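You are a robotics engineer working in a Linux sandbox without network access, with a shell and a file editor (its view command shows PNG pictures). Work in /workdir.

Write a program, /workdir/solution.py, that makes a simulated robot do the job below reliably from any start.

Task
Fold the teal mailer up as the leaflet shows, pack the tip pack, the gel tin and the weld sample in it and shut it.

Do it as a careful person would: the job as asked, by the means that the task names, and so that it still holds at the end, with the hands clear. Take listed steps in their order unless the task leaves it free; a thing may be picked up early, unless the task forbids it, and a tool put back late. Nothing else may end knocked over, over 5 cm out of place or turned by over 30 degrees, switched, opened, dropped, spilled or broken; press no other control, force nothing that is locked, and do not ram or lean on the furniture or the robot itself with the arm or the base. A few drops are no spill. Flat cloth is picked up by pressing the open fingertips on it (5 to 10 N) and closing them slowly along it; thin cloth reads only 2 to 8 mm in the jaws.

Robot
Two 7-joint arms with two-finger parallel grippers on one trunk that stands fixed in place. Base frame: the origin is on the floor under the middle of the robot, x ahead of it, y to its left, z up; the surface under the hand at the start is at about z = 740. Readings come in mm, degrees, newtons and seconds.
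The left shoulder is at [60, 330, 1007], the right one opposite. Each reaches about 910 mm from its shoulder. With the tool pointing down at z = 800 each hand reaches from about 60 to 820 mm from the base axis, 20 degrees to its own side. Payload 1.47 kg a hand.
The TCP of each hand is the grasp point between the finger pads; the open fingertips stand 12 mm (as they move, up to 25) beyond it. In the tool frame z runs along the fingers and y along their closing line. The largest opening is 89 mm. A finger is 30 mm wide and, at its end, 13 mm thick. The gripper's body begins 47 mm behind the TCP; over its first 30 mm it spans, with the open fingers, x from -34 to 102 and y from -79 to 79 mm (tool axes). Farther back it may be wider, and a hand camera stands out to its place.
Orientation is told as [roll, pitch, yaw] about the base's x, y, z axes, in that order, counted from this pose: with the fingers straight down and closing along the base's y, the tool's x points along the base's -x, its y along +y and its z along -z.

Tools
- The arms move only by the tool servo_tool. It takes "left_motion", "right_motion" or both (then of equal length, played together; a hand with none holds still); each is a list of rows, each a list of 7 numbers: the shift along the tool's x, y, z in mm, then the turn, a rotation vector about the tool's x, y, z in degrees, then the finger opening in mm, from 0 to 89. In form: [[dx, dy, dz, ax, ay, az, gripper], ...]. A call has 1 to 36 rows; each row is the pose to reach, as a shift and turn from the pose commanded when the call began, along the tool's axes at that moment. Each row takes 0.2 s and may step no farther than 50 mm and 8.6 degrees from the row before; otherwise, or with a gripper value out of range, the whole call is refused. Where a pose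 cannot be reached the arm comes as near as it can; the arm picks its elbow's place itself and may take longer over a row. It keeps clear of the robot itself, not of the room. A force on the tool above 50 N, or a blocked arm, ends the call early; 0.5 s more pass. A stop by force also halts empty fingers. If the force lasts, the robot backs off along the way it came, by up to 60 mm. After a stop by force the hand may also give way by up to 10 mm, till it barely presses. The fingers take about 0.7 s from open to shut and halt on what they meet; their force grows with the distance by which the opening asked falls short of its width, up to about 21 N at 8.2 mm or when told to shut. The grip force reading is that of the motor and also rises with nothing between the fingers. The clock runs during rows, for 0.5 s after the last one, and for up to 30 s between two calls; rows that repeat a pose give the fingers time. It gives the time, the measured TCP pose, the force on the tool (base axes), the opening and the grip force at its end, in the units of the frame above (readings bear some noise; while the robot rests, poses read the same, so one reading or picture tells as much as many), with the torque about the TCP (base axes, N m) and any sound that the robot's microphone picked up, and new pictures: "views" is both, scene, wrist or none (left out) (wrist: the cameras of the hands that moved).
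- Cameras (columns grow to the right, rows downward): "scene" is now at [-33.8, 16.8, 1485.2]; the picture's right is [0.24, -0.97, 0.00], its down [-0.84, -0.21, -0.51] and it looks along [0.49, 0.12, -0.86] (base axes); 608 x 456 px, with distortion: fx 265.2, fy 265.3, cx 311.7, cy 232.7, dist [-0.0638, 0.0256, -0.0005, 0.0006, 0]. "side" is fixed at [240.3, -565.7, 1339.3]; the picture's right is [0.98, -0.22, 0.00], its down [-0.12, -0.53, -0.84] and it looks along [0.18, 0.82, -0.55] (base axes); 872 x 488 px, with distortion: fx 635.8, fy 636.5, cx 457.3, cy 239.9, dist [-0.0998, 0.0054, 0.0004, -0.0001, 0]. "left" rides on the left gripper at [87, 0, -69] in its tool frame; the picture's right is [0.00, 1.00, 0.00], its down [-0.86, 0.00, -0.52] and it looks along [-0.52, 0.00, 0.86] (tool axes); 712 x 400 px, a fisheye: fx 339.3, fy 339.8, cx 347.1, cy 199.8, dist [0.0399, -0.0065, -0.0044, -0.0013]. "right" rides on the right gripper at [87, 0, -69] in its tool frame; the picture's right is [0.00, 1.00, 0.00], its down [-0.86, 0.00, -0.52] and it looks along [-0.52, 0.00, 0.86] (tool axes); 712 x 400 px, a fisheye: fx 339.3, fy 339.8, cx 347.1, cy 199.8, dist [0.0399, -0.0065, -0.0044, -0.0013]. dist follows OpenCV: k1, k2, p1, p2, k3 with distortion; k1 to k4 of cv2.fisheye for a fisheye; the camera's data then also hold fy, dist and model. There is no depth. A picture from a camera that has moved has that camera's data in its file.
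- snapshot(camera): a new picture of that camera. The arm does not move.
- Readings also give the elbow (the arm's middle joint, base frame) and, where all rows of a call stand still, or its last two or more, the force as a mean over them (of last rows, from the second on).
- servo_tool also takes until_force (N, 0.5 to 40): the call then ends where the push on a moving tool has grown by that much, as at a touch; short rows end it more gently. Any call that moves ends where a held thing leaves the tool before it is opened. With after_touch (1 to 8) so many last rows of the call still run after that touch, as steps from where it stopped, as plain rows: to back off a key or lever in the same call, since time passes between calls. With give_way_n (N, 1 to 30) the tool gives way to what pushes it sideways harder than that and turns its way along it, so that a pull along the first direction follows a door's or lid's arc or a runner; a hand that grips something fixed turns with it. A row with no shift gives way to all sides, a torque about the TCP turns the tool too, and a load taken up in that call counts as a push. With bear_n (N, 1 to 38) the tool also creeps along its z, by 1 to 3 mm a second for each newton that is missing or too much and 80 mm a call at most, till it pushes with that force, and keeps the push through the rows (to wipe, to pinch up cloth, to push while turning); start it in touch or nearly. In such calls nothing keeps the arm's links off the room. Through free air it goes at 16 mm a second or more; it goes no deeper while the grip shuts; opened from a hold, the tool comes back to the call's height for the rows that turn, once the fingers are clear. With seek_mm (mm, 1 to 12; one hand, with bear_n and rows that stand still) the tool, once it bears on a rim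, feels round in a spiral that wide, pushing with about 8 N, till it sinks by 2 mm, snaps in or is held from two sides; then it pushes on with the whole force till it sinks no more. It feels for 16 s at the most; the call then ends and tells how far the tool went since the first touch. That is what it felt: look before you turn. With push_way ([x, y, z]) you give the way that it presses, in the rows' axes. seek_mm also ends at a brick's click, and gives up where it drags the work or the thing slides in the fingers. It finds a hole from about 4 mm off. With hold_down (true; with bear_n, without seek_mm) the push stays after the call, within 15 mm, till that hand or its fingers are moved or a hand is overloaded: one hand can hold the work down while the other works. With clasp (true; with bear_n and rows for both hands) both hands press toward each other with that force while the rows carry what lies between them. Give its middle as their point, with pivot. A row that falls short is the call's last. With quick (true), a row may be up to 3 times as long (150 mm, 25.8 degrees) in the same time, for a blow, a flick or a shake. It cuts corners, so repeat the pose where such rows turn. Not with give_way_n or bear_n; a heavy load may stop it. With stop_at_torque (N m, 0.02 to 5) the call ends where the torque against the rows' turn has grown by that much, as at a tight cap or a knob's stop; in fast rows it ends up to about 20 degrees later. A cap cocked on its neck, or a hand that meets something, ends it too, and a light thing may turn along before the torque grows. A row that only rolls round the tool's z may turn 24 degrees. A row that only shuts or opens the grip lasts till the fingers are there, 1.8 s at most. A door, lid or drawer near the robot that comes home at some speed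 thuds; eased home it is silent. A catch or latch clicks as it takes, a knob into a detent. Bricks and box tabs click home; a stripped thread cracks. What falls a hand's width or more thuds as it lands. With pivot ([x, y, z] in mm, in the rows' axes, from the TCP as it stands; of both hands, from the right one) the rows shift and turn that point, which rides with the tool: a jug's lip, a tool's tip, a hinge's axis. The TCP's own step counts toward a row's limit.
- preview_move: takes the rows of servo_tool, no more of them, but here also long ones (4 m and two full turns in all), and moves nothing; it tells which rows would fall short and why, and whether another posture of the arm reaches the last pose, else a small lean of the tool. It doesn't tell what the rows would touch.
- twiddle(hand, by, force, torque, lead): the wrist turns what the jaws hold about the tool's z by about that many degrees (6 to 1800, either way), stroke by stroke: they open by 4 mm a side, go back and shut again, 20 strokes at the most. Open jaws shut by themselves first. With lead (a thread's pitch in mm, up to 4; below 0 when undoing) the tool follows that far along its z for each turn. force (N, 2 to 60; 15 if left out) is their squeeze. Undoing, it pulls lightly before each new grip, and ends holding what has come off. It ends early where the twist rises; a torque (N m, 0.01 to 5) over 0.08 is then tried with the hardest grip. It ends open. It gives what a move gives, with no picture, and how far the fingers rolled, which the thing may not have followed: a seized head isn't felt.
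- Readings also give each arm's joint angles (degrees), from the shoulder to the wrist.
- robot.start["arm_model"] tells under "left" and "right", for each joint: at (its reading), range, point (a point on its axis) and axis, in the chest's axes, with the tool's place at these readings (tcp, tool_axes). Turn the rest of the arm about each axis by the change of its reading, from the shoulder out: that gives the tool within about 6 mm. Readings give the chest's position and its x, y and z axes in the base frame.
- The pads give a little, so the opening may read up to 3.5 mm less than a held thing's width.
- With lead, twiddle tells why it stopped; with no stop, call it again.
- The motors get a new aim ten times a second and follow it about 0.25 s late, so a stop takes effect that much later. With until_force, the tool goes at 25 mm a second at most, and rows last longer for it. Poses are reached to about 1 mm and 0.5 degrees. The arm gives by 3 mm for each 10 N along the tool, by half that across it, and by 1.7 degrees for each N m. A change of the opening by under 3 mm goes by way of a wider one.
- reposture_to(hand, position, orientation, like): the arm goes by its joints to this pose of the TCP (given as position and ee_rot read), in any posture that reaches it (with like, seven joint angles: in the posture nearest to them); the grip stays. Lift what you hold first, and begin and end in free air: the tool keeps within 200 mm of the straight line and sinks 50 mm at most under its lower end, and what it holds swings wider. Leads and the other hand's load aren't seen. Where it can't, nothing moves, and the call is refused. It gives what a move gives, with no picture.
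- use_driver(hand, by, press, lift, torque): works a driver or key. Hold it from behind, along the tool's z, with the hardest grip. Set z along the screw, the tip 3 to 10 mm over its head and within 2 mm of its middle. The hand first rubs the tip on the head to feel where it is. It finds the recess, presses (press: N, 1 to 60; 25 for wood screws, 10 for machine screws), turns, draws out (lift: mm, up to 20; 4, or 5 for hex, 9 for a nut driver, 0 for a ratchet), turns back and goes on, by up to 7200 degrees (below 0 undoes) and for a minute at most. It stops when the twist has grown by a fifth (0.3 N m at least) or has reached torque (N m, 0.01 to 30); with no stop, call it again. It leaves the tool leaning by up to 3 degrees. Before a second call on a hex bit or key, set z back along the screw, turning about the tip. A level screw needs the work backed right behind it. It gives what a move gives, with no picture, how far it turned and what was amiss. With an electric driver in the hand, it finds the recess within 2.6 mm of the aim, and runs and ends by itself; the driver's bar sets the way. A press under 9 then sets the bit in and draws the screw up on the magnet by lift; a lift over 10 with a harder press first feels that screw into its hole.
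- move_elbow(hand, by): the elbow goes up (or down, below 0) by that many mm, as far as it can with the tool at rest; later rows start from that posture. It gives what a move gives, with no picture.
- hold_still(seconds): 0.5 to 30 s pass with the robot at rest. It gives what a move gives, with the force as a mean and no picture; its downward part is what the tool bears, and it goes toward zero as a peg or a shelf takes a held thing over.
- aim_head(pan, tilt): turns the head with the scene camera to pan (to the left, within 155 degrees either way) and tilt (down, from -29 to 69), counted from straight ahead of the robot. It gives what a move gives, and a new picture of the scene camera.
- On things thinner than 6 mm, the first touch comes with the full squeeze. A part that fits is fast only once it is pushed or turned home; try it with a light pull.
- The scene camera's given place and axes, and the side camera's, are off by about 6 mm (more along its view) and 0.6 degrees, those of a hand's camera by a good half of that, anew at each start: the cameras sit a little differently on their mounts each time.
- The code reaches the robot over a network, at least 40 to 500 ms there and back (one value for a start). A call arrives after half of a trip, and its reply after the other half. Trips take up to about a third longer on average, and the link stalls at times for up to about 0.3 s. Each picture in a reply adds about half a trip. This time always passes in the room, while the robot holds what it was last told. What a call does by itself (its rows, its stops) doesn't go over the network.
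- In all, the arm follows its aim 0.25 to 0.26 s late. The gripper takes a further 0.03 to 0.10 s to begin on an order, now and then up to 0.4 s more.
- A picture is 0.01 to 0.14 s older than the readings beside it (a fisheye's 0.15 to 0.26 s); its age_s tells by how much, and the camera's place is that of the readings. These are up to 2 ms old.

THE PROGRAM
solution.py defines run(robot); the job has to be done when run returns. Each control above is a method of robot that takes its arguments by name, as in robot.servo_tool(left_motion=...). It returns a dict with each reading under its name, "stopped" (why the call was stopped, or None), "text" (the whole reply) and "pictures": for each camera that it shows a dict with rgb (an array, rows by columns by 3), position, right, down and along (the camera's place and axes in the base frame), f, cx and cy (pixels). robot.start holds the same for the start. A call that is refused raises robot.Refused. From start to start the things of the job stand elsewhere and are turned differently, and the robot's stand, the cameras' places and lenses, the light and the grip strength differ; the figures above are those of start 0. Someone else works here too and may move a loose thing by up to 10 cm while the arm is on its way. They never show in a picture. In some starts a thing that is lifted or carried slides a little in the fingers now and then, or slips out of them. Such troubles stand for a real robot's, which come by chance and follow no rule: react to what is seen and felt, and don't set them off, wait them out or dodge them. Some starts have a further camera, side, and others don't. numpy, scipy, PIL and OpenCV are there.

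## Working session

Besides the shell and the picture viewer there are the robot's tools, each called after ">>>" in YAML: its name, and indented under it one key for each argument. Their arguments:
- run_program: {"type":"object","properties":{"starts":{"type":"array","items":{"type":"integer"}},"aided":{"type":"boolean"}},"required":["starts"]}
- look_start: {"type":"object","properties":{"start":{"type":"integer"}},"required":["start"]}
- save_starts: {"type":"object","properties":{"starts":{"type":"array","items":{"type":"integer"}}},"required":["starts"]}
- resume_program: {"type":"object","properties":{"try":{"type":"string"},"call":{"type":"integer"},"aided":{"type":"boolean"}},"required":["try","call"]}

Start 0 reads:
clock: 0.0
left_position: [441.8, 274.1, 1033.4]
left_ee_rot: [0.0, 0.0, 0.0]
left_contact_force: [0.1, 0.2, 0.3]
left_ft_torque: [-0.01, -0.02, -0.02]
left_grip_width: 88.6
left_grip_force: 0.1
left_joint angles: [55.5, -24.4, -39.5, 123.8, -15.7, 76.0, -157.5]
left_elbow: [39.5, 417.8, 1292.9]
right_position: [460.4, -49.5, 973.5]
right_ee_rot: [0.0, 0.0, 0.0]
right_contact_force: [-0.5, -0.8, 0.0]
right_ft_torque: [-0.02, 0.03, 0.0]
right_grip_width: 88.8
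right_grip_force: 0.0
right_joint angles: [27.6, 3.5, 7.6, 111.8, -0.5, 64.7, -144.6]
right_elbow: [120.1, -292.2, 1297.3]
chest position: [-0.1, 0.0, 1006.9]
chest axes: [[1.0, 0.0, 0.0], [0.0, 1.0, 0.0], [0.0, 0.0, 1.0]]
head pan, tilt: [13.8, 59.4]
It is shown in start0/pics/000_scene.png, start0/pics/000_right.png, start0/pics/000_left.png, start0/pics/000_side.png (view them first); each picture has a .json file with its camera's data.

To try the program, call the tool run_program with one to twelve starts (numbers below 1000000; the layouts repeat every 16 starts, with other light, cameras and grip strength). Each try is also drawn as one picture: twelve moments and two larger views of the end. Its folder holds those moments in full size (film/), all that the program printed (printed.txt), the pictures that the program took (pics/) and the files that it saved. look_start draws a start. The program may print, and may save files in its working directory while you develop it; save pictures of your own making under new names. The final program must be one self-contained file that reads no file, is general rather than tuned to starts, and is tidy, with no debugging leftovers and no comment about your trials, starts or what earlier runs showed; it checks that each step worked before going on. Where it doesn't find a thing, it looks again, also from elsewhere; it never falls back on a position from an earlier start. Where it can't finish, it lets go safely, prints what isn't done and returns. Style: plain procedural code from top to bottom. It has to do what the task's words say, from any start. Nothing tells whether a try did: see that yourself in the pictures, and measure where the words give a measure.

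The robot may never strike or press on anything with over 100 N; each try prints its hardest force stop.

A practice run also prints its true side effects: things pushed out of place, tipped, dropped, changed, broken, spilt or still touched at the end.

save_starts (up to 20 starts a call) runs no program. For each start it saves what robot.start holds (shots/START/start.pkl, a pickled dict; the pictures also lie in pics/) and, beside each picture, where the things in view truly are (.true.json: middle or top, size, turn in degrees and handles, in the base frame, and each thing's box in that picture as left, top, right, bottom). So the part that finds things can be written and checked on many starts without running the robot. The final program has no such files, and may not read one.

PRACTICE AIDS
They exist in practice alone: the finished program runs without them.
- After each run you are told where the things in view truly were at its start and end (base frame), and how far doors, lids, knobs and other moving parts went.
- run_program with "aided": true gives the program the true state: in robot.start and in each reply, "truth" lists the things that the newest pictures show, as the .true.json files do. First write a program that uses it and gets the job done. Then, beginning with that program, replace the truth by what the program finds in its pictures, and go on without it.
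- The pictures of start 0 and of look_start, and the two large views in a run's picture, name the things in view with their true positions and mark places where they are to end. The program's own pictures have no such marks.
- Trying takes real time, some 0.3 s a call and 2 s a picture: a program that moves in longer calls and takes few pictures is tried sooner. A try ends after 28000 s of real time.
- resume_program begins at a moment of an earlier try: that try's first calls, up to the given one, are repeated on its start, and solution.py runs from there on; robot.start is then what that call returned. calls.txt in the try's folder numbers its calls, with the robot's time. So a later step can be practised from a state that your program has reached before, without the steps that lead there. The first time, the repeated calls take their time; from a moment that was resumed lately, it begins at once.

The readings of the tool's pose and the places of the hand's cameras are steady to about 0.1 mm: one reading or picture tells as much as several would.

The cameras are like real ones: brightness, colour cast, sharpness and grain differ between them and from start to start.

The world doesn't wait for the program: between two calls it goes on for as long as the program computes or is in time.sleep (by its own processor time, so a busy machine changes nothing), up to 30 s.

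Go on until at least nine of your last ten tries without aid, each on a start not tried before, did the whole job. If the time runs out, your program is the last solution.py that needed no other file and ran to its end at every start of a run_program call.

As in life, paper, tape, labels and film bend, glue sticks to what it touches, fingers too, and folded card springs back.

```bash
cd /workdir; ls -laR . | head -50; cat start0/pics/*.json | head -150; nproc; free -g
```

```text
.:
total 16
drwxr-xr-x  4 agent agent 4096 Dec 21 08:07 .
drwxr-xr-x 22 root  root  4096 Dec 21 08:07 ..
drwxr-xr-x  2 agent agent 4096 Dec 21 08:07 pics
drwxr-xr-x  3 agent agent 4096 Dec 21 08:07 start0

./pics:
total 8
drwxr-xr-x 2 agent agent 4096 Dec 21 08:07 .
drwxr-xr-x 4 agent agent 4096 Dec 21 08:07 ..

./start0:
total 12
drwxr-xr-x 3 agent agent 4096 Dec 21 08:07 .
drwxr-xr-x 4 agent agent 4096 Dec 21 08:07 ..
drwxr-xr-x 2 agent agent 4096 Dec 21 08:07 pics

./start0/pics:
total 1624
drwxr-xr-x 2 agent agent   4096 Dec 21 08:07 .
drwxr-xr-x 3 agent agent   4096 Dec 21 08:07 ..
-rw-r--r-- 1 agent agent    272 Jan  1  1970 000_left.json
-rw-r--r-- 1 agent agent 364863 Jan  1  1970 000_left.png
-rw-r--r-- 1 agent agent    270 Jan  1  1970 000_right.json
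-rw-r--r-- 1 agent agent 357239 Jan  1  1970 000_right.png
-rw-r--r-- 1 agent agent    274 Jan  1  1970 000_scene.json
-rw-r--r-- 1 agent agent 359320 Jan  1  1970 000_scene.png
-rw-r--r-- 1 agent agent    273 Jan  1  1970 000_side.json
-rw-r--r-- 1 agent agent 547771 Jan  1  1970 000_side.png
{"position": [354.5, 274.2, 1102.5], "right": [0.0002, 1.0, -0.0007], "down": [0.8562, 0.0002, 0.5166], "along": [0.5166, -0.0007, -0.8562], "f": 339.3, "cx": 347.1, "cy": 199.8, "fy": 339.8, "dist": [0.0399, -0.0065, -0.0044, -0.0013], "model": "fisheye", "age_s": 0.211}{"position": [373.3, -49.2, 1044.0], "right": [0.0002, 1.0, -0.0007], "down": [0.856, 0.0003, 0.5171], "along": [0.5171, -0.0007, -0.856], "f": 339.3, "cx": 347.1, "cy": 199.8, "fy": 339.8, "dist": [0.0399, -0.0065, -0.0044, -0.0013], "model": "fisheye", "age_s": 0.248}{"position": [-33.8, 16.8, 1485.2], "right": [0.2388, -0.9711, 0.0], "down": [-0.8362, -0.2057, -0.5083], "along": [0.4936, 0.1214, -0.8612], "f": 265.2, "cx": 311.7, "cy": 232.7, "fy": 265.3, "dist": [-0.0638, 0.0256, -0.0005, 0.0006, 0], "model": "radial", "age_s": 0.014}{"position": [240.3, -565.7, 1339.3], "right": [0.9755, -0.22, 0.0], "down": [-0.1201, -0.5325, -0.8378], "along": [0.1843, 0.8173, -0.5459], "f": 635.8, "cx": 457.3, "cy": 239.9, "fy": 636.5, "dist": [-0.0998, 0.0054, 0.0004, -0.0001, 0], "model": "radial", "age_s": 0.12}2
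               total        used        free      shared  buff/cache   available
Mem:               3           0           3           0           0           3
Swap:              0           0           0
```

View /workdir/start0/pics/000_scene.png

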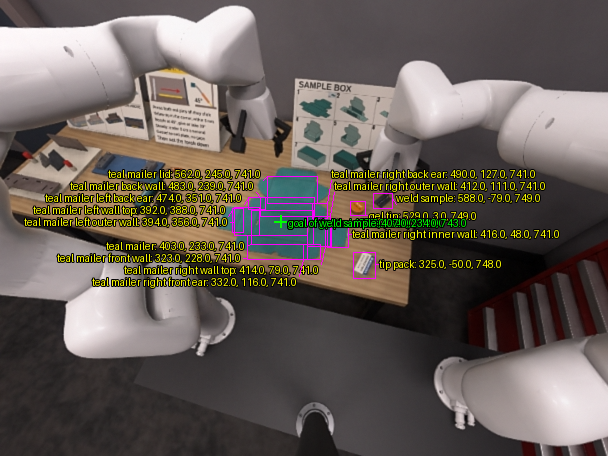

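View /workdir/start0/pics/000_right.png

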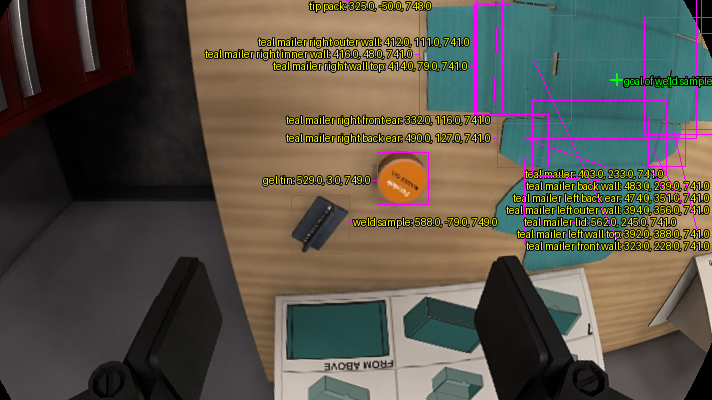

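View /workdir/start0/pics/000_left.png

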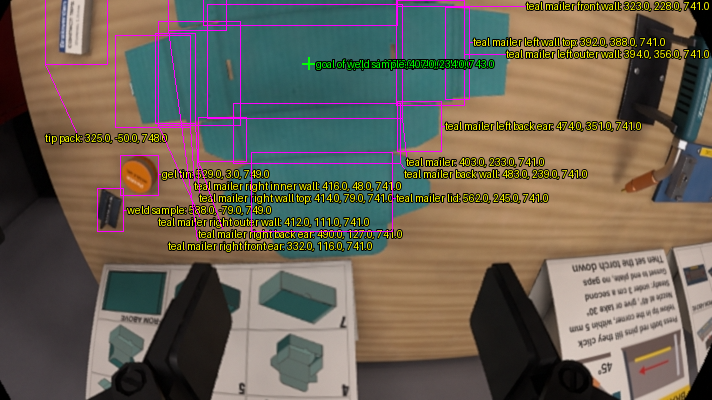

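View /workdir/start0/pics/000_side.png

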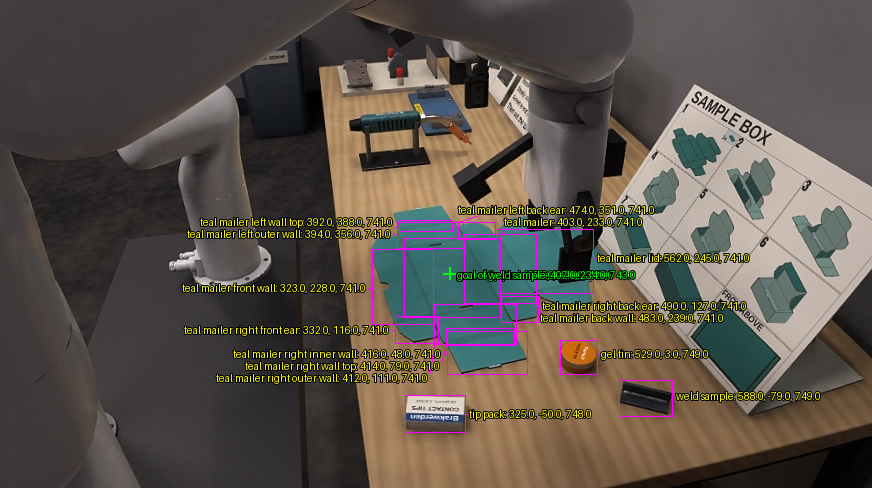

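>>> save_starts:
  starts: [0,1,2,3,4,5,6,7,8,9,10,11,12,13,14,15]

```text
shots/0: start.pkl, pics/000_scene.true.json, pics/000_right.true.json, pics/000_left.true.json, pics/000_side.true.json
shots/1: start.pkl, pics/000_scene.true.json, pics/000_right.true.json, pics/000_left.true.json, pics/000_side.true.json
shots/2: start.pkl, pics/000_scene.true.json, pics/000_right.true.json, pics/000_left.true.json, pics/000_side.true.json
shots/3: start.pkl, pics/000_scene.true.json, pics/000_right.true.json, pics/000_left.true.json, pics/000_side.true.json
shots/4: start.pkl, pics/000_scene.true.json, pics/000_right.true.json, pics/000_left.true.json, pics/000_side.true.json
shots/5: start.pkl, pics/000_scene.true.json, pics/000_right.true.json, pics/000_left.true.json, pics/000_side.true.json
shots/6: start.pkl, pics/000_scene.true.json, pics/000_right.true.json, pics/000_left.true.json, pics/000_side.true.json
shots/7: start.pkl, pics/000_scene.true.json, pics/000_right.true.json, pics/000_left.true.json, pics/000_side.true.json
shots/8: start.pkl, pics/000_scene.true.json, pics/000_right.true.json, pics/000_left.true.json, pics/000_side.true.json
shots/9: start.pkl, pics/000_scene.true.json, pics/000_right.true.json, pics/000_left.true.json, pics/000_side.true.json
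shots/10: start.pkl, pics/000_scene.true.json, pics/000_right.true.json, pics/000_left.true.json, pics/000_side.true.json
shots/11: start.pkl, pics/000_scene.true.json, pics/000_right.true.json, pics/000_left.true.json, pics/000_side.true.json
shots/12: start.pkl, pics/000_scene.true.json, pics/000_right.true.json, pics/000_left.true.json, pics/000_side.true.json
shots/13: start.pkl, pics/000_scene.true.json, pics/000_right.true.json, pics/000_left.true.json, pics/000_side.true.json
shots/14: start.pkl, pics/000_scene.true.json, pics/000_right.true.json, pics/000_left.true.json, pics/000_side.true.json
shots/15: start.pkl, pics/000_scene.true.json, pics/000_right.true.json, pics/000_left.true.json, pics/000_side.true.json
```

```bash
cd /workdir; ls shots/0 shots/0/pics; python3 -c "
import json,pickle
d=json.load(open('shots/0/pics/000_scene.true.json'))
print(json.dumps(d)[:6000])
s=pickle.load(open('shots/0/start.pkl','rb'))
for k,v in s.items():
    if k=='pictures': 
        for c,p in v.items(): print(c,{a:(b if a!='rgb' else b.shape) for a,b in p.items()})
    else: print(k,v)
"; python3 --version; pip list 2>/dev/null
```

```text
shots/0:
pics
start.pkl

shots/0/pics:
000_left.json
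000_left.png
000_left.true.json
000_right.json
000_right.png
000_right.true.json
000_scene.json
000_scene.png
000_scene.true.json
000_side.json
000_side.png
000_side.true.json
{"time_s": 0.0, "things": [{"name": "teal mailer", "centre": [403.0, 233.0, 741.0], "size": [186.0, 103.0, 3.0], "yaw": -86.0, "tilt": 0, "foot_top_z": [740.0, 743.0], "box": [251, 210, 313, 244]}, {"name": "tip pack", "centre": [325.0, -50.0, 748.0], "size": [70.0, 40.0, 17.0], "yaw": 165.0, "tilt": 0, "foot_top_z": [740.0, 757.0], "box": [353, 252, 375, 278]}, {"name": "teal mailer inside", "top": [407.0, 234.0, 743.0], "size": [142.0, 76.0], "yaw": -86.0}, {"name": "gel tin", "centre": [529.0, 3.0, 749.0], "size": [47.0, 47.0, 18.0], "yaw": -124.0, "tilt": 0, "foot_top_z": [740.0, 758.0], "box": [350, 201, 365, 215]}, {"name": "weld sample", "centre": [588.0, -79.0, 749.0], "size": [60.0, 36.0, 19.0], "yaw": 147.0, "tilt": 0, "foot_top_z": [740.0, 759.0], "box": [373, 193, 392, 208]}, {"name": "teal mailer right inner wall", "centre": [416.0, 48.0, 741.0], "handles": [[418.0, 27.0, 741.0]], "moves": "turns", "axis": [-1.0, -0.07, 0.0], "pivot": [414.0, 76.0, 741.0], "now": -0.0, "shut_open": [90.0, 0.0], "box": [327, 221, 348, 247]}, {"name": "teal mailer right wall top", "centre": [414.0, 79.0, 741.0], "moves": "turns", "axis": [-1.0, -0.07, 0.0], "pivot": [414.0, 83.0, 741.0], "now": -0.0, "shut_open": [90.0, 0.0], "box": [325, 220, 331, 246]}, {"name": "teal mailer right outer wall", "centre": [412.0, 111.0, 741.0], "moves": "turns", "axis": [-1.0, -0.07, 0.0], "pivot": [410.0, 140.0, 741.0], "now": -0.0, "shut_open": [90.0, 0.0], "box": [307, 216, 330, 246]}, {"name": "teal mailer right back ear", "centre": [490.0, 127.0, 741.0], "handles": [[487.0, 110.0, 741.0]], "moves": "turns", "axis":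 [-1.0, -0.07, 0.0], "pivot": [490.0, 150.0, 741.0], "now": 0.0, "shut_open": [90.0, 0.0], "box": [312, 203, 327, 218]}, {"name": "teal mailer back wall", "centre": [483.0, 239.0, 741.0], "moves": "turns", "axis": [0.07, -1.0, 0.0], "pivot": [454.0, 237.0, 741.0], "now": -0.0, "shut_open": [90.0, 0.0], "box": [260, 197, 314, 216]}, {"name": "teal mailer left back ear", "centre": [474.0, 351.0, 741.0], "handles": [[469.0, 368.0, 741.0]], "moves": "turns", "axis": [1.0, 0.07, 0.0], "pivot": [477.0, 329.0, 741.0], "now": 0.0, "shut_open": [90.0, 0.0], "box": [248, 197, 265, 209]}, {"name": "teal mailer left outer wall", "centre": [394.0, 356.0, 741.0], "moves": "turns", "axis": [1.0, 0.07, 0.0], "pivot": [396.0, 327.0, 741.0], "now": -0.0, "shut_open": [90.0, 0.0], "box": [234, 207, 259, 235]}, {"name": "teal mailer right front ear", "centre": [332.0, 116.0, 741.0], "handles": [[337.0, 99.0, 741.0]], "moves": "turns", "axis": [-1.0, -0.07, 0.0], "pivot": [328.0, 138.0, 741.0], "now": -0.0, "shut_open": [90.0, 0.0], "box": [303, 244, 320, 259]}, {"name": "teal mailer lid", "centre": [562.0, 245.0, 741.0], "moves": "turns", "axis": [0.07, -1.0, 0.0], "pivot": [512.0, 241.0, 741.0], "now": -0.0, "shut_open": [90.0, 0.0], "box": [267, 176, 317, 203]}, {"name": "teal mailer left wall top", "centre": [392.0, 388.0, 741.0], "moves": "turns", "axis": [1.0, 0.07, 0.0], "pivot": [392.0, 384.0, 741.0], "now": -0.0, "shut_open": [90.0, 0.0], "box": [232, 208, 243, 232]}, {"name": "teal mailer front wall", "centre": [323.0, 228.0, 741.0], "moves": "turns", "axis": [-0.07, 1.0, 0.0], "pivot": [351.0, 230.0, 741.0], "now": 0.0, "shut_open": [90.0, 0.0], "box": [247, 235, 307, 259]}]}
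stopped None
text clock: 0.0
left_position: [441.8, 274.1, 1033.4]
left_ee_rot: [0.0, 0.0, 0.0]
left_contact_force: [0.1, 0.2, 0.3]
left_ft_torque: [-0.01, -0.02, -0.02]
left_grip_width: 88.6
left_grip_force: 0.1
left_joint angles: [55.5, -24.4, -39.5, 123.8, -15.7, 76.0, -157.5]
left_elbow: [39.5, 417.8, 1292.9]
right_position: [460.4, -49.5, 973.5]
right_ee_rot: [0.0, 0.0, 0.0]
right_contact_force: [-0.5, -0.8, 0.0]
right_ft_torque: [-0.02, 0.03, 0.0]
right_grip_width: 88.8
right_grip_force: 0.0
right_joint angles: [27.6, 3.5, 7.6, 111.8, -0.5, 64.7, -144.6]
right_elbow: [120.1, -292.2, 1297.3]
chest position: [-0.1, 0.0, 1006.9]
chest axes: [[1.0, 0.0, 0.0], [0.0, 1.0, 0.0], [0.0, 0.0, 1.0]]
head pan, tilt: [13.8, 59.4]
clock 0.0
left_position [441.8, 274.1, 1033.4]
left_ee_rot [0.0, 0.0, 0.0]
left_contact_force [0.1, 0.2, 0.3]
left_ft_torque [-0.01, -0.02, -0.02]
left_grip_width 88.6
left_grip_force 0.1
left_joint angles [55.5, -24.4, -39.5, 123.8, -15.7, 76.0, -157.5]
left_elbow [39.5, 417.8, 1292.9]
right_position [460.4, -49.5, 973.5]
right_ee_rot [0.0, 0.0, 0.0]
right_contact_force [-0.5, -0.8, 0.0]
right_ft_torque [-0.02, 0.03, 0.0]
right_grip_width 88.8
right_grip_force 0.0
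right_joint angles [27.6, 3.5, 7.6, 111.8, -0.5, 64.7, -144.6]
right_elbow [120.1, -292.2, 1297.3]
chest position [-0.1, 0.0, 1006.9]
chest axes [[1.0, 0.0, 0.0], [0.0, 1.0, 0.0], [0.0, 0.0, 1.0]]
head pan, tilt [13.8, 59.4]
scene {'position': array([ -33.8,   16.8, 1485.2]), 'right': array([ 0.2388, -0.9711,  0.    ]), 'down': array([-0.8362, -0.2057, -0.5083]), 'along': array([ 0.4936,  0.1214, -0.8612]), 'f': 265.2, 'cx': 311.7, 'cy': 232.7, 'fy': 265.3, 'dist': array([-0.0638,  0.0256, -0.0005,  0.0006,  0.    ]), 'model': 'radial', 'age_s': 0.014, 'rgb': (456, 608, 3)}
right {'position': array([ 373.3,  -49.2, 1044. ]), 'right': array([ 2.e-04,  1.e+00, -7.e-04]), 'down': array([8.560e-01, 3.000e-04, 5.171e-01]), 'along': array([ 5.171e-01, -7.000e-04, -8.560e-01]), 'f': 339.3, 'cx': 347.1, 'cy': 199.8, 'fy': 339.8, 'dist': array([ 0.0399, -0.0065, -0.0044, -0.0013]), 'model': 'fisheye', 'age_s': 0.248, 'rgb': (400, 712, 3)}
left {'position': array([ 354.5,  274.2, 1102.5]), 'right': array([ 2.e-04,  1.e+00, -7.e-04]), 'down': array([8.562e-01, 2.000e-04, 5.166e-01]), 'along': array([ 5.166e-01, -7.000e-04, -8.562e-01]), 'f': 339.3, 'cx': 347.1, 'cy': 199.8, 'fy': 339.8, 'dist': array([ 0.0399, -0.0065, -0.0044, -0.0013]), 'model': 'fisheye', 'age_s': 0.211, 'rgb': (400, 712, 3)}
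side {'position': array([ 240.3, -565.7, 1339.3]), 'right': array([ 0.9755, -0.22  ,  0.    ]), 'down': array([-0.1201, -0.5325, -0.8378]), 'along': array([ 0.1843,  0.8173, -0.5459]), 'f': 635.8, 'cx': 457.3, 'cy': 239.9, 'fy': 636.5, 'dist': array([-0.0998,  0.0054,  0.0004, -0.0001,  0.    ]), 'model': 'radial', 'age_s': 0.12, 'rgb': (488, 872, 3)}
arm_model {'left': {'at': [55.49, -24.36, -39.46, 123.78, -15.68, 76.01, -157.5], 'range': [[-175.0, 175.0], [-116.0, 118.0], [-175.0, 175.0], [-3.0, 181.0], [-175.0, 175.0], [-95.0, 178.0], [-175.0, 175.0]], 'point': [[60.0, 330.0, 0.0], [60.0, 330.0, 0.0], [-8.5, 429.6, 266.9], [39.9, 418.1, 283.6], [371.7, 303.3, 273.2], [371.7, 303.3, 273.2], [441.9, 274.2, 176.2]], 'axis': [[0.0, 0.0, -1.0], [0.824, 0.5666, 0.0], [0.2337, -0.3399, -0.911], [0.3081, 0.9145, -0.2622], [-0.8965, 0.3713, 0.2418], [0.3827, 0.9239, 0.0], [0.0, 0.0, 1.0]], 'slides': [False, False, False, False, False, False, False], 'tcp': [441.9, 274.2, 26.4], 'tool_axes': [[-1.0, 0.0, 0.0], [0.0, 1.0, 0.0], [0.0, 0.0, -1.0]]}, 'right': {'at': [27.62, 3.46, 7.59, 111.84, -0.51, 64.72, -144.59], 'range': [[-175.0, 175.0], [-116.0, 118.0], [-175.0, 175.0], [-3.0, 181.0], [-175.0, 175.0], [-95.0, 178.0], [-175.0, 175.0]], 'point': [[60.0, -330.0, 0.0], [60.0, -330.0, 0.0], [75.7, -321.8, 292.5], [118.5, -291.6, 289.3], [398.3, -93.5, 213.2], [398.3, -93.5, 213.2], [460.3, -49.5, 116.2]], 'axis': [[0.0, 0.0, 1.0], [-0.4635, 0.8861, 0.0], [0.0535, 0.028, 0.9982], [-0.5762, 0.8172, 0.008], [0.7371, 0.5239, -0.427], [-0.5794, 0.8151, -0.0001], [0.0001, 0.0, -1.0]], 'slides': [False, False, False, False, False, False, False], 'tcp': [460.3, -49.5, -33.6], 'tool_axes': [[-1.0, 0.0002, -0.0001], [0.0002, 1.0, 0.0], [0.0001, 0.0, -1.0]]}}
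Python 3.13.15
```

```bash
cd /workdir; python3 -c "
import numpy,scipy,cv2,PIL;print(numpy.__version__,scipy.__version__,cv2.__version__,PIL.__version__)
import importlib
for m in ['matplotlib','mujoco','skimage','sklearn','torch','numba']:
    try: importlib.import_module(m); print(m,'ok')
    except Exception as e: print(m,'no')
"
mkdir -p tmp; python3 -c "
import cv2
im=cv2.imread('shots/0/pics/000_side.png')
cv2.imwrite('tmp/a.png',cv2.resize(im[70:430,580:872],None,fx=3.5,fy=3.5,interpolation=cv2.INTER_CUBIC))
cv2.imwrite('tmp/b.png',cv2.resize(im[180:450,350:700],None,fx=3.5,fy=3.5,interpolation=cv2.INTER_CUBIC))
im=cv2.imread('shots/0/pics/000_left.png')
cv2.imwrite('tmp/c.png',cv2.resize(im,None,fx=2,fy=2,interpolation=cv2.INTER_CUBIC))
"
python3 - <<'E'
import json,glob
for s in range(16):
    T={}
    for f in glob.glob(f'/workdir/shots/{s}/pics/*.true.json'):
        for t in json.load(open(f))['things']: T[t['name']]=t
    print(s,[ (n,T[n].get('centre',T[n].get('top')),T[n].get('size'),T[n].get('yaw')) for n in T if 'moves' not in T[n]])
    if s==0:
        for n in sorted(T): print('   ',T[n])
E
```

```text
2.3.5 1.16.1 4.12.0 12.3.0
matplotlib no
mujoco ok
skimage no
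sklearn no
torch no
numba no
0 [('teal mailer', [403.0, 233.0, 741.0], [186.0, 103.0, 3.0], -86.0), ('tip pack', [325.0, -50.0, 748.0], [70.0, 40.0, 17.0], 165.0), ('teal mailer inside', [407.0, 234.0, 743.0], [142.0, 76.0], -86.0), ('gel tin', [529.0, 3.0, 749.0], [47.0, 47.0, 18.0], -124.0), ('weld sample', [588.0, -79.0, 749.0], [60.0, 36.0, 19.0], 147.0)]
    {'name': 'gel tin', 'centre': [529.0, 3.0, 749.0], 'size': [47.0, 47.0, 18.0], 'yaw': -124.0, 'tilt': 0, 'foot_top_z': [740.0, 758.0], 'box': [120, 155, 158, 195]}
    {'name': 'teal mailer', 'centre': [403.0, 233.0, 741.0], 'size': [186.0, 103.0, 3.0], 'yaw': -86.0, 'tilt': 0, 'foot_top_z': [740.0, 743.0], 'box': [207, 4, 402, 118]}
    {'name': 'teal mailer back wall', 'centre': [483.0, 239.0, 741.0], 'moves': 'turns', 'axis': [0.07, -1.0, 0.0], 'pivot': [454.0, 237.0, 741.0], 'now': -0.0, 'shut_open': [90.0, 0.0], 'box': [233, 103, 400, 163]}
    {'name': 'teal mailer front wall', 'centre': [323.0, 228.0, 741.0], 'moves': 'turns', 'axis': [-0.07, 1.0, 0.0], 'pivot': [351.0, 230.0, 741.0], 'now': 0.0, 'shut_open': [90.0, 0.0], 'box': [203, -51, 397, 25]}
    {'name': 'teal mailer inside', 'top': [407.0, 234.0, 743.0], 'size': [142.0, 76.0], 'yaw': -86.0}
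    {'name': 'teal mailer left back ear', 'centre': [474.0, 351.0, 741.0], 'handles': [[469.0, 368.0, 741.0]], 'moves': 'turns', 'axis': [1.0, 0.07, 0.0], 'pivot': [477.0, 329.0, 741.0], 'now': 0.0, 'shut_open': [90.0, 0.0], 'box': [397, 101, 441, 151]}
    {'name': 'teal mailer left outer wall', 'centre': [394.0, 356.0, 741.0], 'moves': 'turns', 'axis': [1.0, 0.07, 0.0], 'pivot': [396.0, 327.0, 741.0], 'now': -0.0, 'shut_open': [90.0, 0.0], 'box': [396, 0, 464, 105]}
    {'name': 'teal mailer left wall top', 'centre': [392.0, 388.0, 741.0], 'moves': 'turns', 'axis': [1.0, 0.07, 0.0], 'pivot': [392.0, 384.0, 741.0], 'now': -0.0, 'shut_open': [90.0, 0.0], 'box': [445, 7, 469, 99]}
    {'name': 'teal mailer lid', 'centre': [562.0, 245.0, 741.0], 'moves': 'turns', 'axis': [0.07, -1.0, 0.0], 'pivot': [512.0, 241.0, 741.0], 'now': -0.0, 'shut_open': [90.0, 0.0], 'box': [251, 152, 392, 231]}
    {'name': 'teal mailer right back ear', 'centre': [490.0, 127.0, 741.0], 'handles': [[487.0, 110.0, 741.0]], 'moves': 'turns', 'axis': [-1.0, -0.07, 0.0], 'pivot': [490.0, 150.0, 741.0], 'now': 0.0, 'shut_open': [90.0, 0.0], 'box': [198, 117, 246, 161]}
    {'name': 'teal mailer right front ear', 'centre': [332.0, 116.0, 741.0], 'handles': [[337.0, 99.0, 741.0]], 'moves': 'turns', 'axis': [-1.0, -0.07, 0.0], 'pivot': [328.0, 138.0, 741.0], 'now': -0.0, 'shut_open': [90.0, 0.0], 'box': [168, -31, 226, 30]}
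    {'name': 'teal mailer right inner wall', 'centre': [416.0, 48.0, 741.0], 'handles': [[418.0, 27.0, 741.0]], 'moves': 'turns', 'axis': [-1.0, -0.07, 0.0], 'pivot': [414.0, 76.0, 741.0], 'now': -0.0, 'shut_open': [90.0, 0.0], 'box': [115, 35, 190, 127]}
    {'name': 'teal mailer right outer wall', 'centre': [412.0, 111.0, 741.0], 'moves': 'turns', 'axis': [-1.0, -0.07, 0.0], 'pivot': [410.0, 140.0, 741.0], 'now': -0.0, 'shut_open': [90.0, 0.0], 'box': [158, 21, 240, 125]}
    {'name': 'teal mailer right wall top', 'centre': [414.0, 79.0, 741.0], 'moves': 'turns', 'axis': [-1.0, -0.07, 0.0], 'pivot': [414.0, 83.0, 741.0], 'now': -0.0, 'shut_open': [90.0, 0.0], 'box': [155, 33, 195, 123]}
    {'name': 'tip pack', 'centre': [325.0, -50.0, 748.0], 'size': [70.0, 40.0, 17.0], 'yaw': 165.0, 'tilt': 0, 'foot_top_z': [740.0, 757.0], 'box': [45, -20, 107, 64]}
    {'name': 'weld sample', 'centre': [588.0, -79.0, 749.0], 'size': [60.0, 36.0, 19.0], 'yaw': 147.0, 'tilt': 0, 'foot_top_z': [740.0, 759.0], 'box': [97, 188, 123, 231]}
1 [('teal mailer', [438.0, 93.0, 741.0], [186.0, 103.0, 3.0], -6.0), ('tip pack', [375.0, -129.0, 748.0], [70.0, 40.0, 17.0], 112.0), ('teal mailer inside', [438.0, 97.0, 743.0], [142.0, 76.0], -6.0), ('gel tin', [412.0, -229.0, 749.0], [47.0, 47.0, 18.0], -172.0), ('weld sample', [469.0, -102.0, 749.0], [60.0, 36.0, 19.0], 88.0)]
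2 [('teal mailer', [339.0, 164.0, 741.0], [186.0, 103.0, 3.0], -103.0), ('tip pack', [440.0, -152.0, 748.0], [70.0, 40.0, 17.0], 7.0), ('teal mailer inside', [343.0, 163.0, 743.0], [142.0, 76.0], -103.0), ('gel tin', [531.0, -38.0, 749.0], [47.0, 47.0, 18.0], 91.0), ('weld sample', [264.0, -149.0, 749.0], [60.0, 36.0, 19.0], 100.0)]
3 [('teal mailer', [418.0, 141.0, 741.0], [186.0, 103.0, 3.0], -127.0), ('tip pack', [567.0, -114.0, 748.0], [70.0, 40.0, 17.0], -78.0), ('teal mailer inside', [422.0, 139.0, 743.0], [142.0, 76.0], -127.0), ('gel tin', [341.0, -183.0, 749.0], [47.0, 47.0, 18.0], 98.0), ('weld sample', [468.0, -142.0, 749.0], [60.0, 36.0, 19.0], -24.0)]
4 [('teal mailer', [413.0, 117.0, 741.0], [186.0, 103.0, 3.0], -61.0), ('tip pack', [434.0, -178.0, 748.0], [70.0, 40.0, 17.0], 100.0), ('teal mailer inside', [416.0, 119.0, 743.0], [142.0, 76.0], -61.0), ('gel tin', [403.0, -300.0, 749.0], [47.0, 47.0, 18.0], -118.0), ('weld sample', [608.0, -246.0, 749.0], [60.0, 36.0, 19.0], -131.0)]
5 [('teal mailer', [478.0, 233.0, 741.0], [186.0, 103.0, 3.0], -109.0), ('tip pack', [380.0, -85.0, 748.0], [70.0, 40.0, 17.0], 45.0), ('teal mailer inside', [482.0, 232.0, 743.0], [142.0, 76.0], -109.0), ('gel tin', [481.0, -25.0, 749.0], [47.0, 47.0, 18.0], -89.0), ('weld sample', [571.0, -97.0, 749.0], [60.0, 36.0, 19.0], -123.0)]
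6 [('teal mailer', [356.0, 191.0, 741.0], [186.0, 103.0, 3.0], -87.0), ('tip pack', [318.0, -100.0, 748.0], [70.0, 40.0, 17.0], 40.0), ('teal mailer inside', [360.0, 192.0, 743.0], [142.0, 76.0], -87.0), ('gel tin', [546.0, 7.0, 749.0], [47.0, 47.0, 18.0], -179.0), ('weld sample', [474.0, -100.0, 749.0], [60.0, 36.0, 19.0], 172.0)]
7 [('teal mailer', [548.0, 218.0, 741.0], [186.0, 103.0, 3.0], 52.0), ('tip pack', [649.0, -30.0, 748.0], [70.0, 40.0, 17.0], -74.0), ('teal mailer inside', [545.0, 220.0, 743.0], [142.0, 76.0], 52.0), ('gel tin', [398.0, -109.0, 749.0], [47.0, 47.0, 18.0], -41.0), ('weld sample', [563.0, -55.0, 749.0], [60.0, 36.0, 19.0], -126.0)]
8 [('teal mailer', [325.0, 281.0, 741.0], [186.0, 103.0, 3.0], -91.0), ('tip pack', [623.0, 97.0, 748.0], [70.0, 40.0, 17.0], 41.0), ('teal mailer inside', [329.0, 281.0, 743.0], [142.0, 76.0], -91.0), ('gel tin', [642.0, -60.0, 749.0], [47.0, 47.0, 18.0], -179.0), ('weld sample', [447.0, -34.0, 749.0], [60.0, 36.0, 19.0], -133.0)]
9 [('teal mailer', [339.0, 279.0, 741.0], [186.0, 103.0, 3.0], -72.0), ('tip pack', [280.0, -48.0, 748.0], [70.0, 40.0, 17.0], 10.0), ('teal mailer inside', [343.0, 280.0, 743.0], [142.0, 76.0], -72.0), ('gel tin', [336.0, -122.0, 749.0], [47.0, 47.0, 18.0], -141.0), ('weld sample', [524.0, -73.0, 749.0], [60.0, 36.0, 19.0], -49.0)]
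10 [('teal mailer', [325.0, 155.0, 741.0], [186.0, 103.0, 3.0], -68.0), ('tip pack', [324.0, -168.0, 748.0], [70.0, 40.0, 17.0], 170.0), ('teal mailer inside', [329.0, 157.0, 743.0], [142.0, 76.0], -68.0), ('gel tin', [426.0, -144.0, 749.0], [47.0, 47.0, 18.0], 2.0), ('weld sample', [534.0, -118.0, 749.0], [60.0, 36.0, 19.0], -175.0), ('leaflet', [720.0, 174.0, 873.0], [420.0, 193.0, 265.0], -92.0)]
11 [('teal mailer', [367.0, 165.0, 741.0], [186.0, 103.0, 3.0], -90.0), ('tip pack', [251.0, -191.0, 748.0], [70.0, 40.0, 17.0], -174.0), ('teal mailer inside', [371.0, 165.0, 743.0], [142.0, 76.0], -90.0), ('gel tin', [353.0, -122.0, 749.0], [47.0, 47.0, 18.0], 15.0), ('weld sample', [273.0, -77.0, 749.0], [60.0, 36.0, 19.0], -141.0)]
12 [('teal mailer', [402.0, 185.0, 741.0], [186.0, 103.0, 3.0], -52.0), ('tip pack', [287.0, -97.0, 748.0], [70.0, 40.0, 17.0], -6.0), ('teal mailer inside', [405.0, 187.0, 743.0], [142.0, 76.0], -52.0), ('gel tin', [444.0, -77.0, 749.0], [47.0, 47.0, 18.0], -74.0), ('weld sample', [545.0, -191.0, 749.0], [60.0, 36.0, 19.0], 178.0)]
13 [('teal mailer', [322.0, 253.0, 741.0], [186.0, 103.0, 3.0], -81.0), ('tip pack', [559.0, -61.0, 748.0], [70.0, 40.0, 17.0], 146.0), ('teal mailer inside', [326.0, 253.0, 743.0], [142.0, 76.0], -81.0), ('gel tin', [412.0, -13.0, 749.0], [47.0, 47.0, 18.0], 152.0), ('weld sample', [265.0, -24.0, 749.0], [60.0, 36.0, 19.0], -129.0)]
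14 [('teal mailer', [436.0, 188.0, 741.0], [186.0, 103.0, 3.0], -71.0), ('tip pack', [380.0, -166.0, 748.0], [70.0, 40.0, 17.0], -162.0), ('teal mailer inside', [439.0, 189.0, 743.0], [142.0, 76.0], -71.0), ('gel tin', [392.0, -34.0, 749.0], [47.0, 47.0, 18.0], -1.0), ('weld sample', [536.0, -146.0, 749.0], [60.0, 36.0, 19.0], -135.0), ('leaflet', [805.0, 221.0, 873.0], [420.0, 193.0, 265.0], -92.0)]
15 [('teal mailer', [353.0, 271.0, 741.0], [186.0, 103.0, 3.0], -76.0), ('tip pack', [348.0, -20.0, 748.0], [70.0, 40.0, 17.0], 45.0), ('teal mailer inside', [357.0, 272.0, 743.0], [142.0, 76.0], -76.0), ('gel tin', [620.0, -39.0, 749.0], [47.0, 47.0, 18.0], -23.0), ('weld sample', [495.0, 57.0, 749.0], [60.0, 36.0, 19.0], -20.0), ('practice torch', [417.0, 720.0, 801.0], [30.0, 261.0, 89.0], -90.0)]
```

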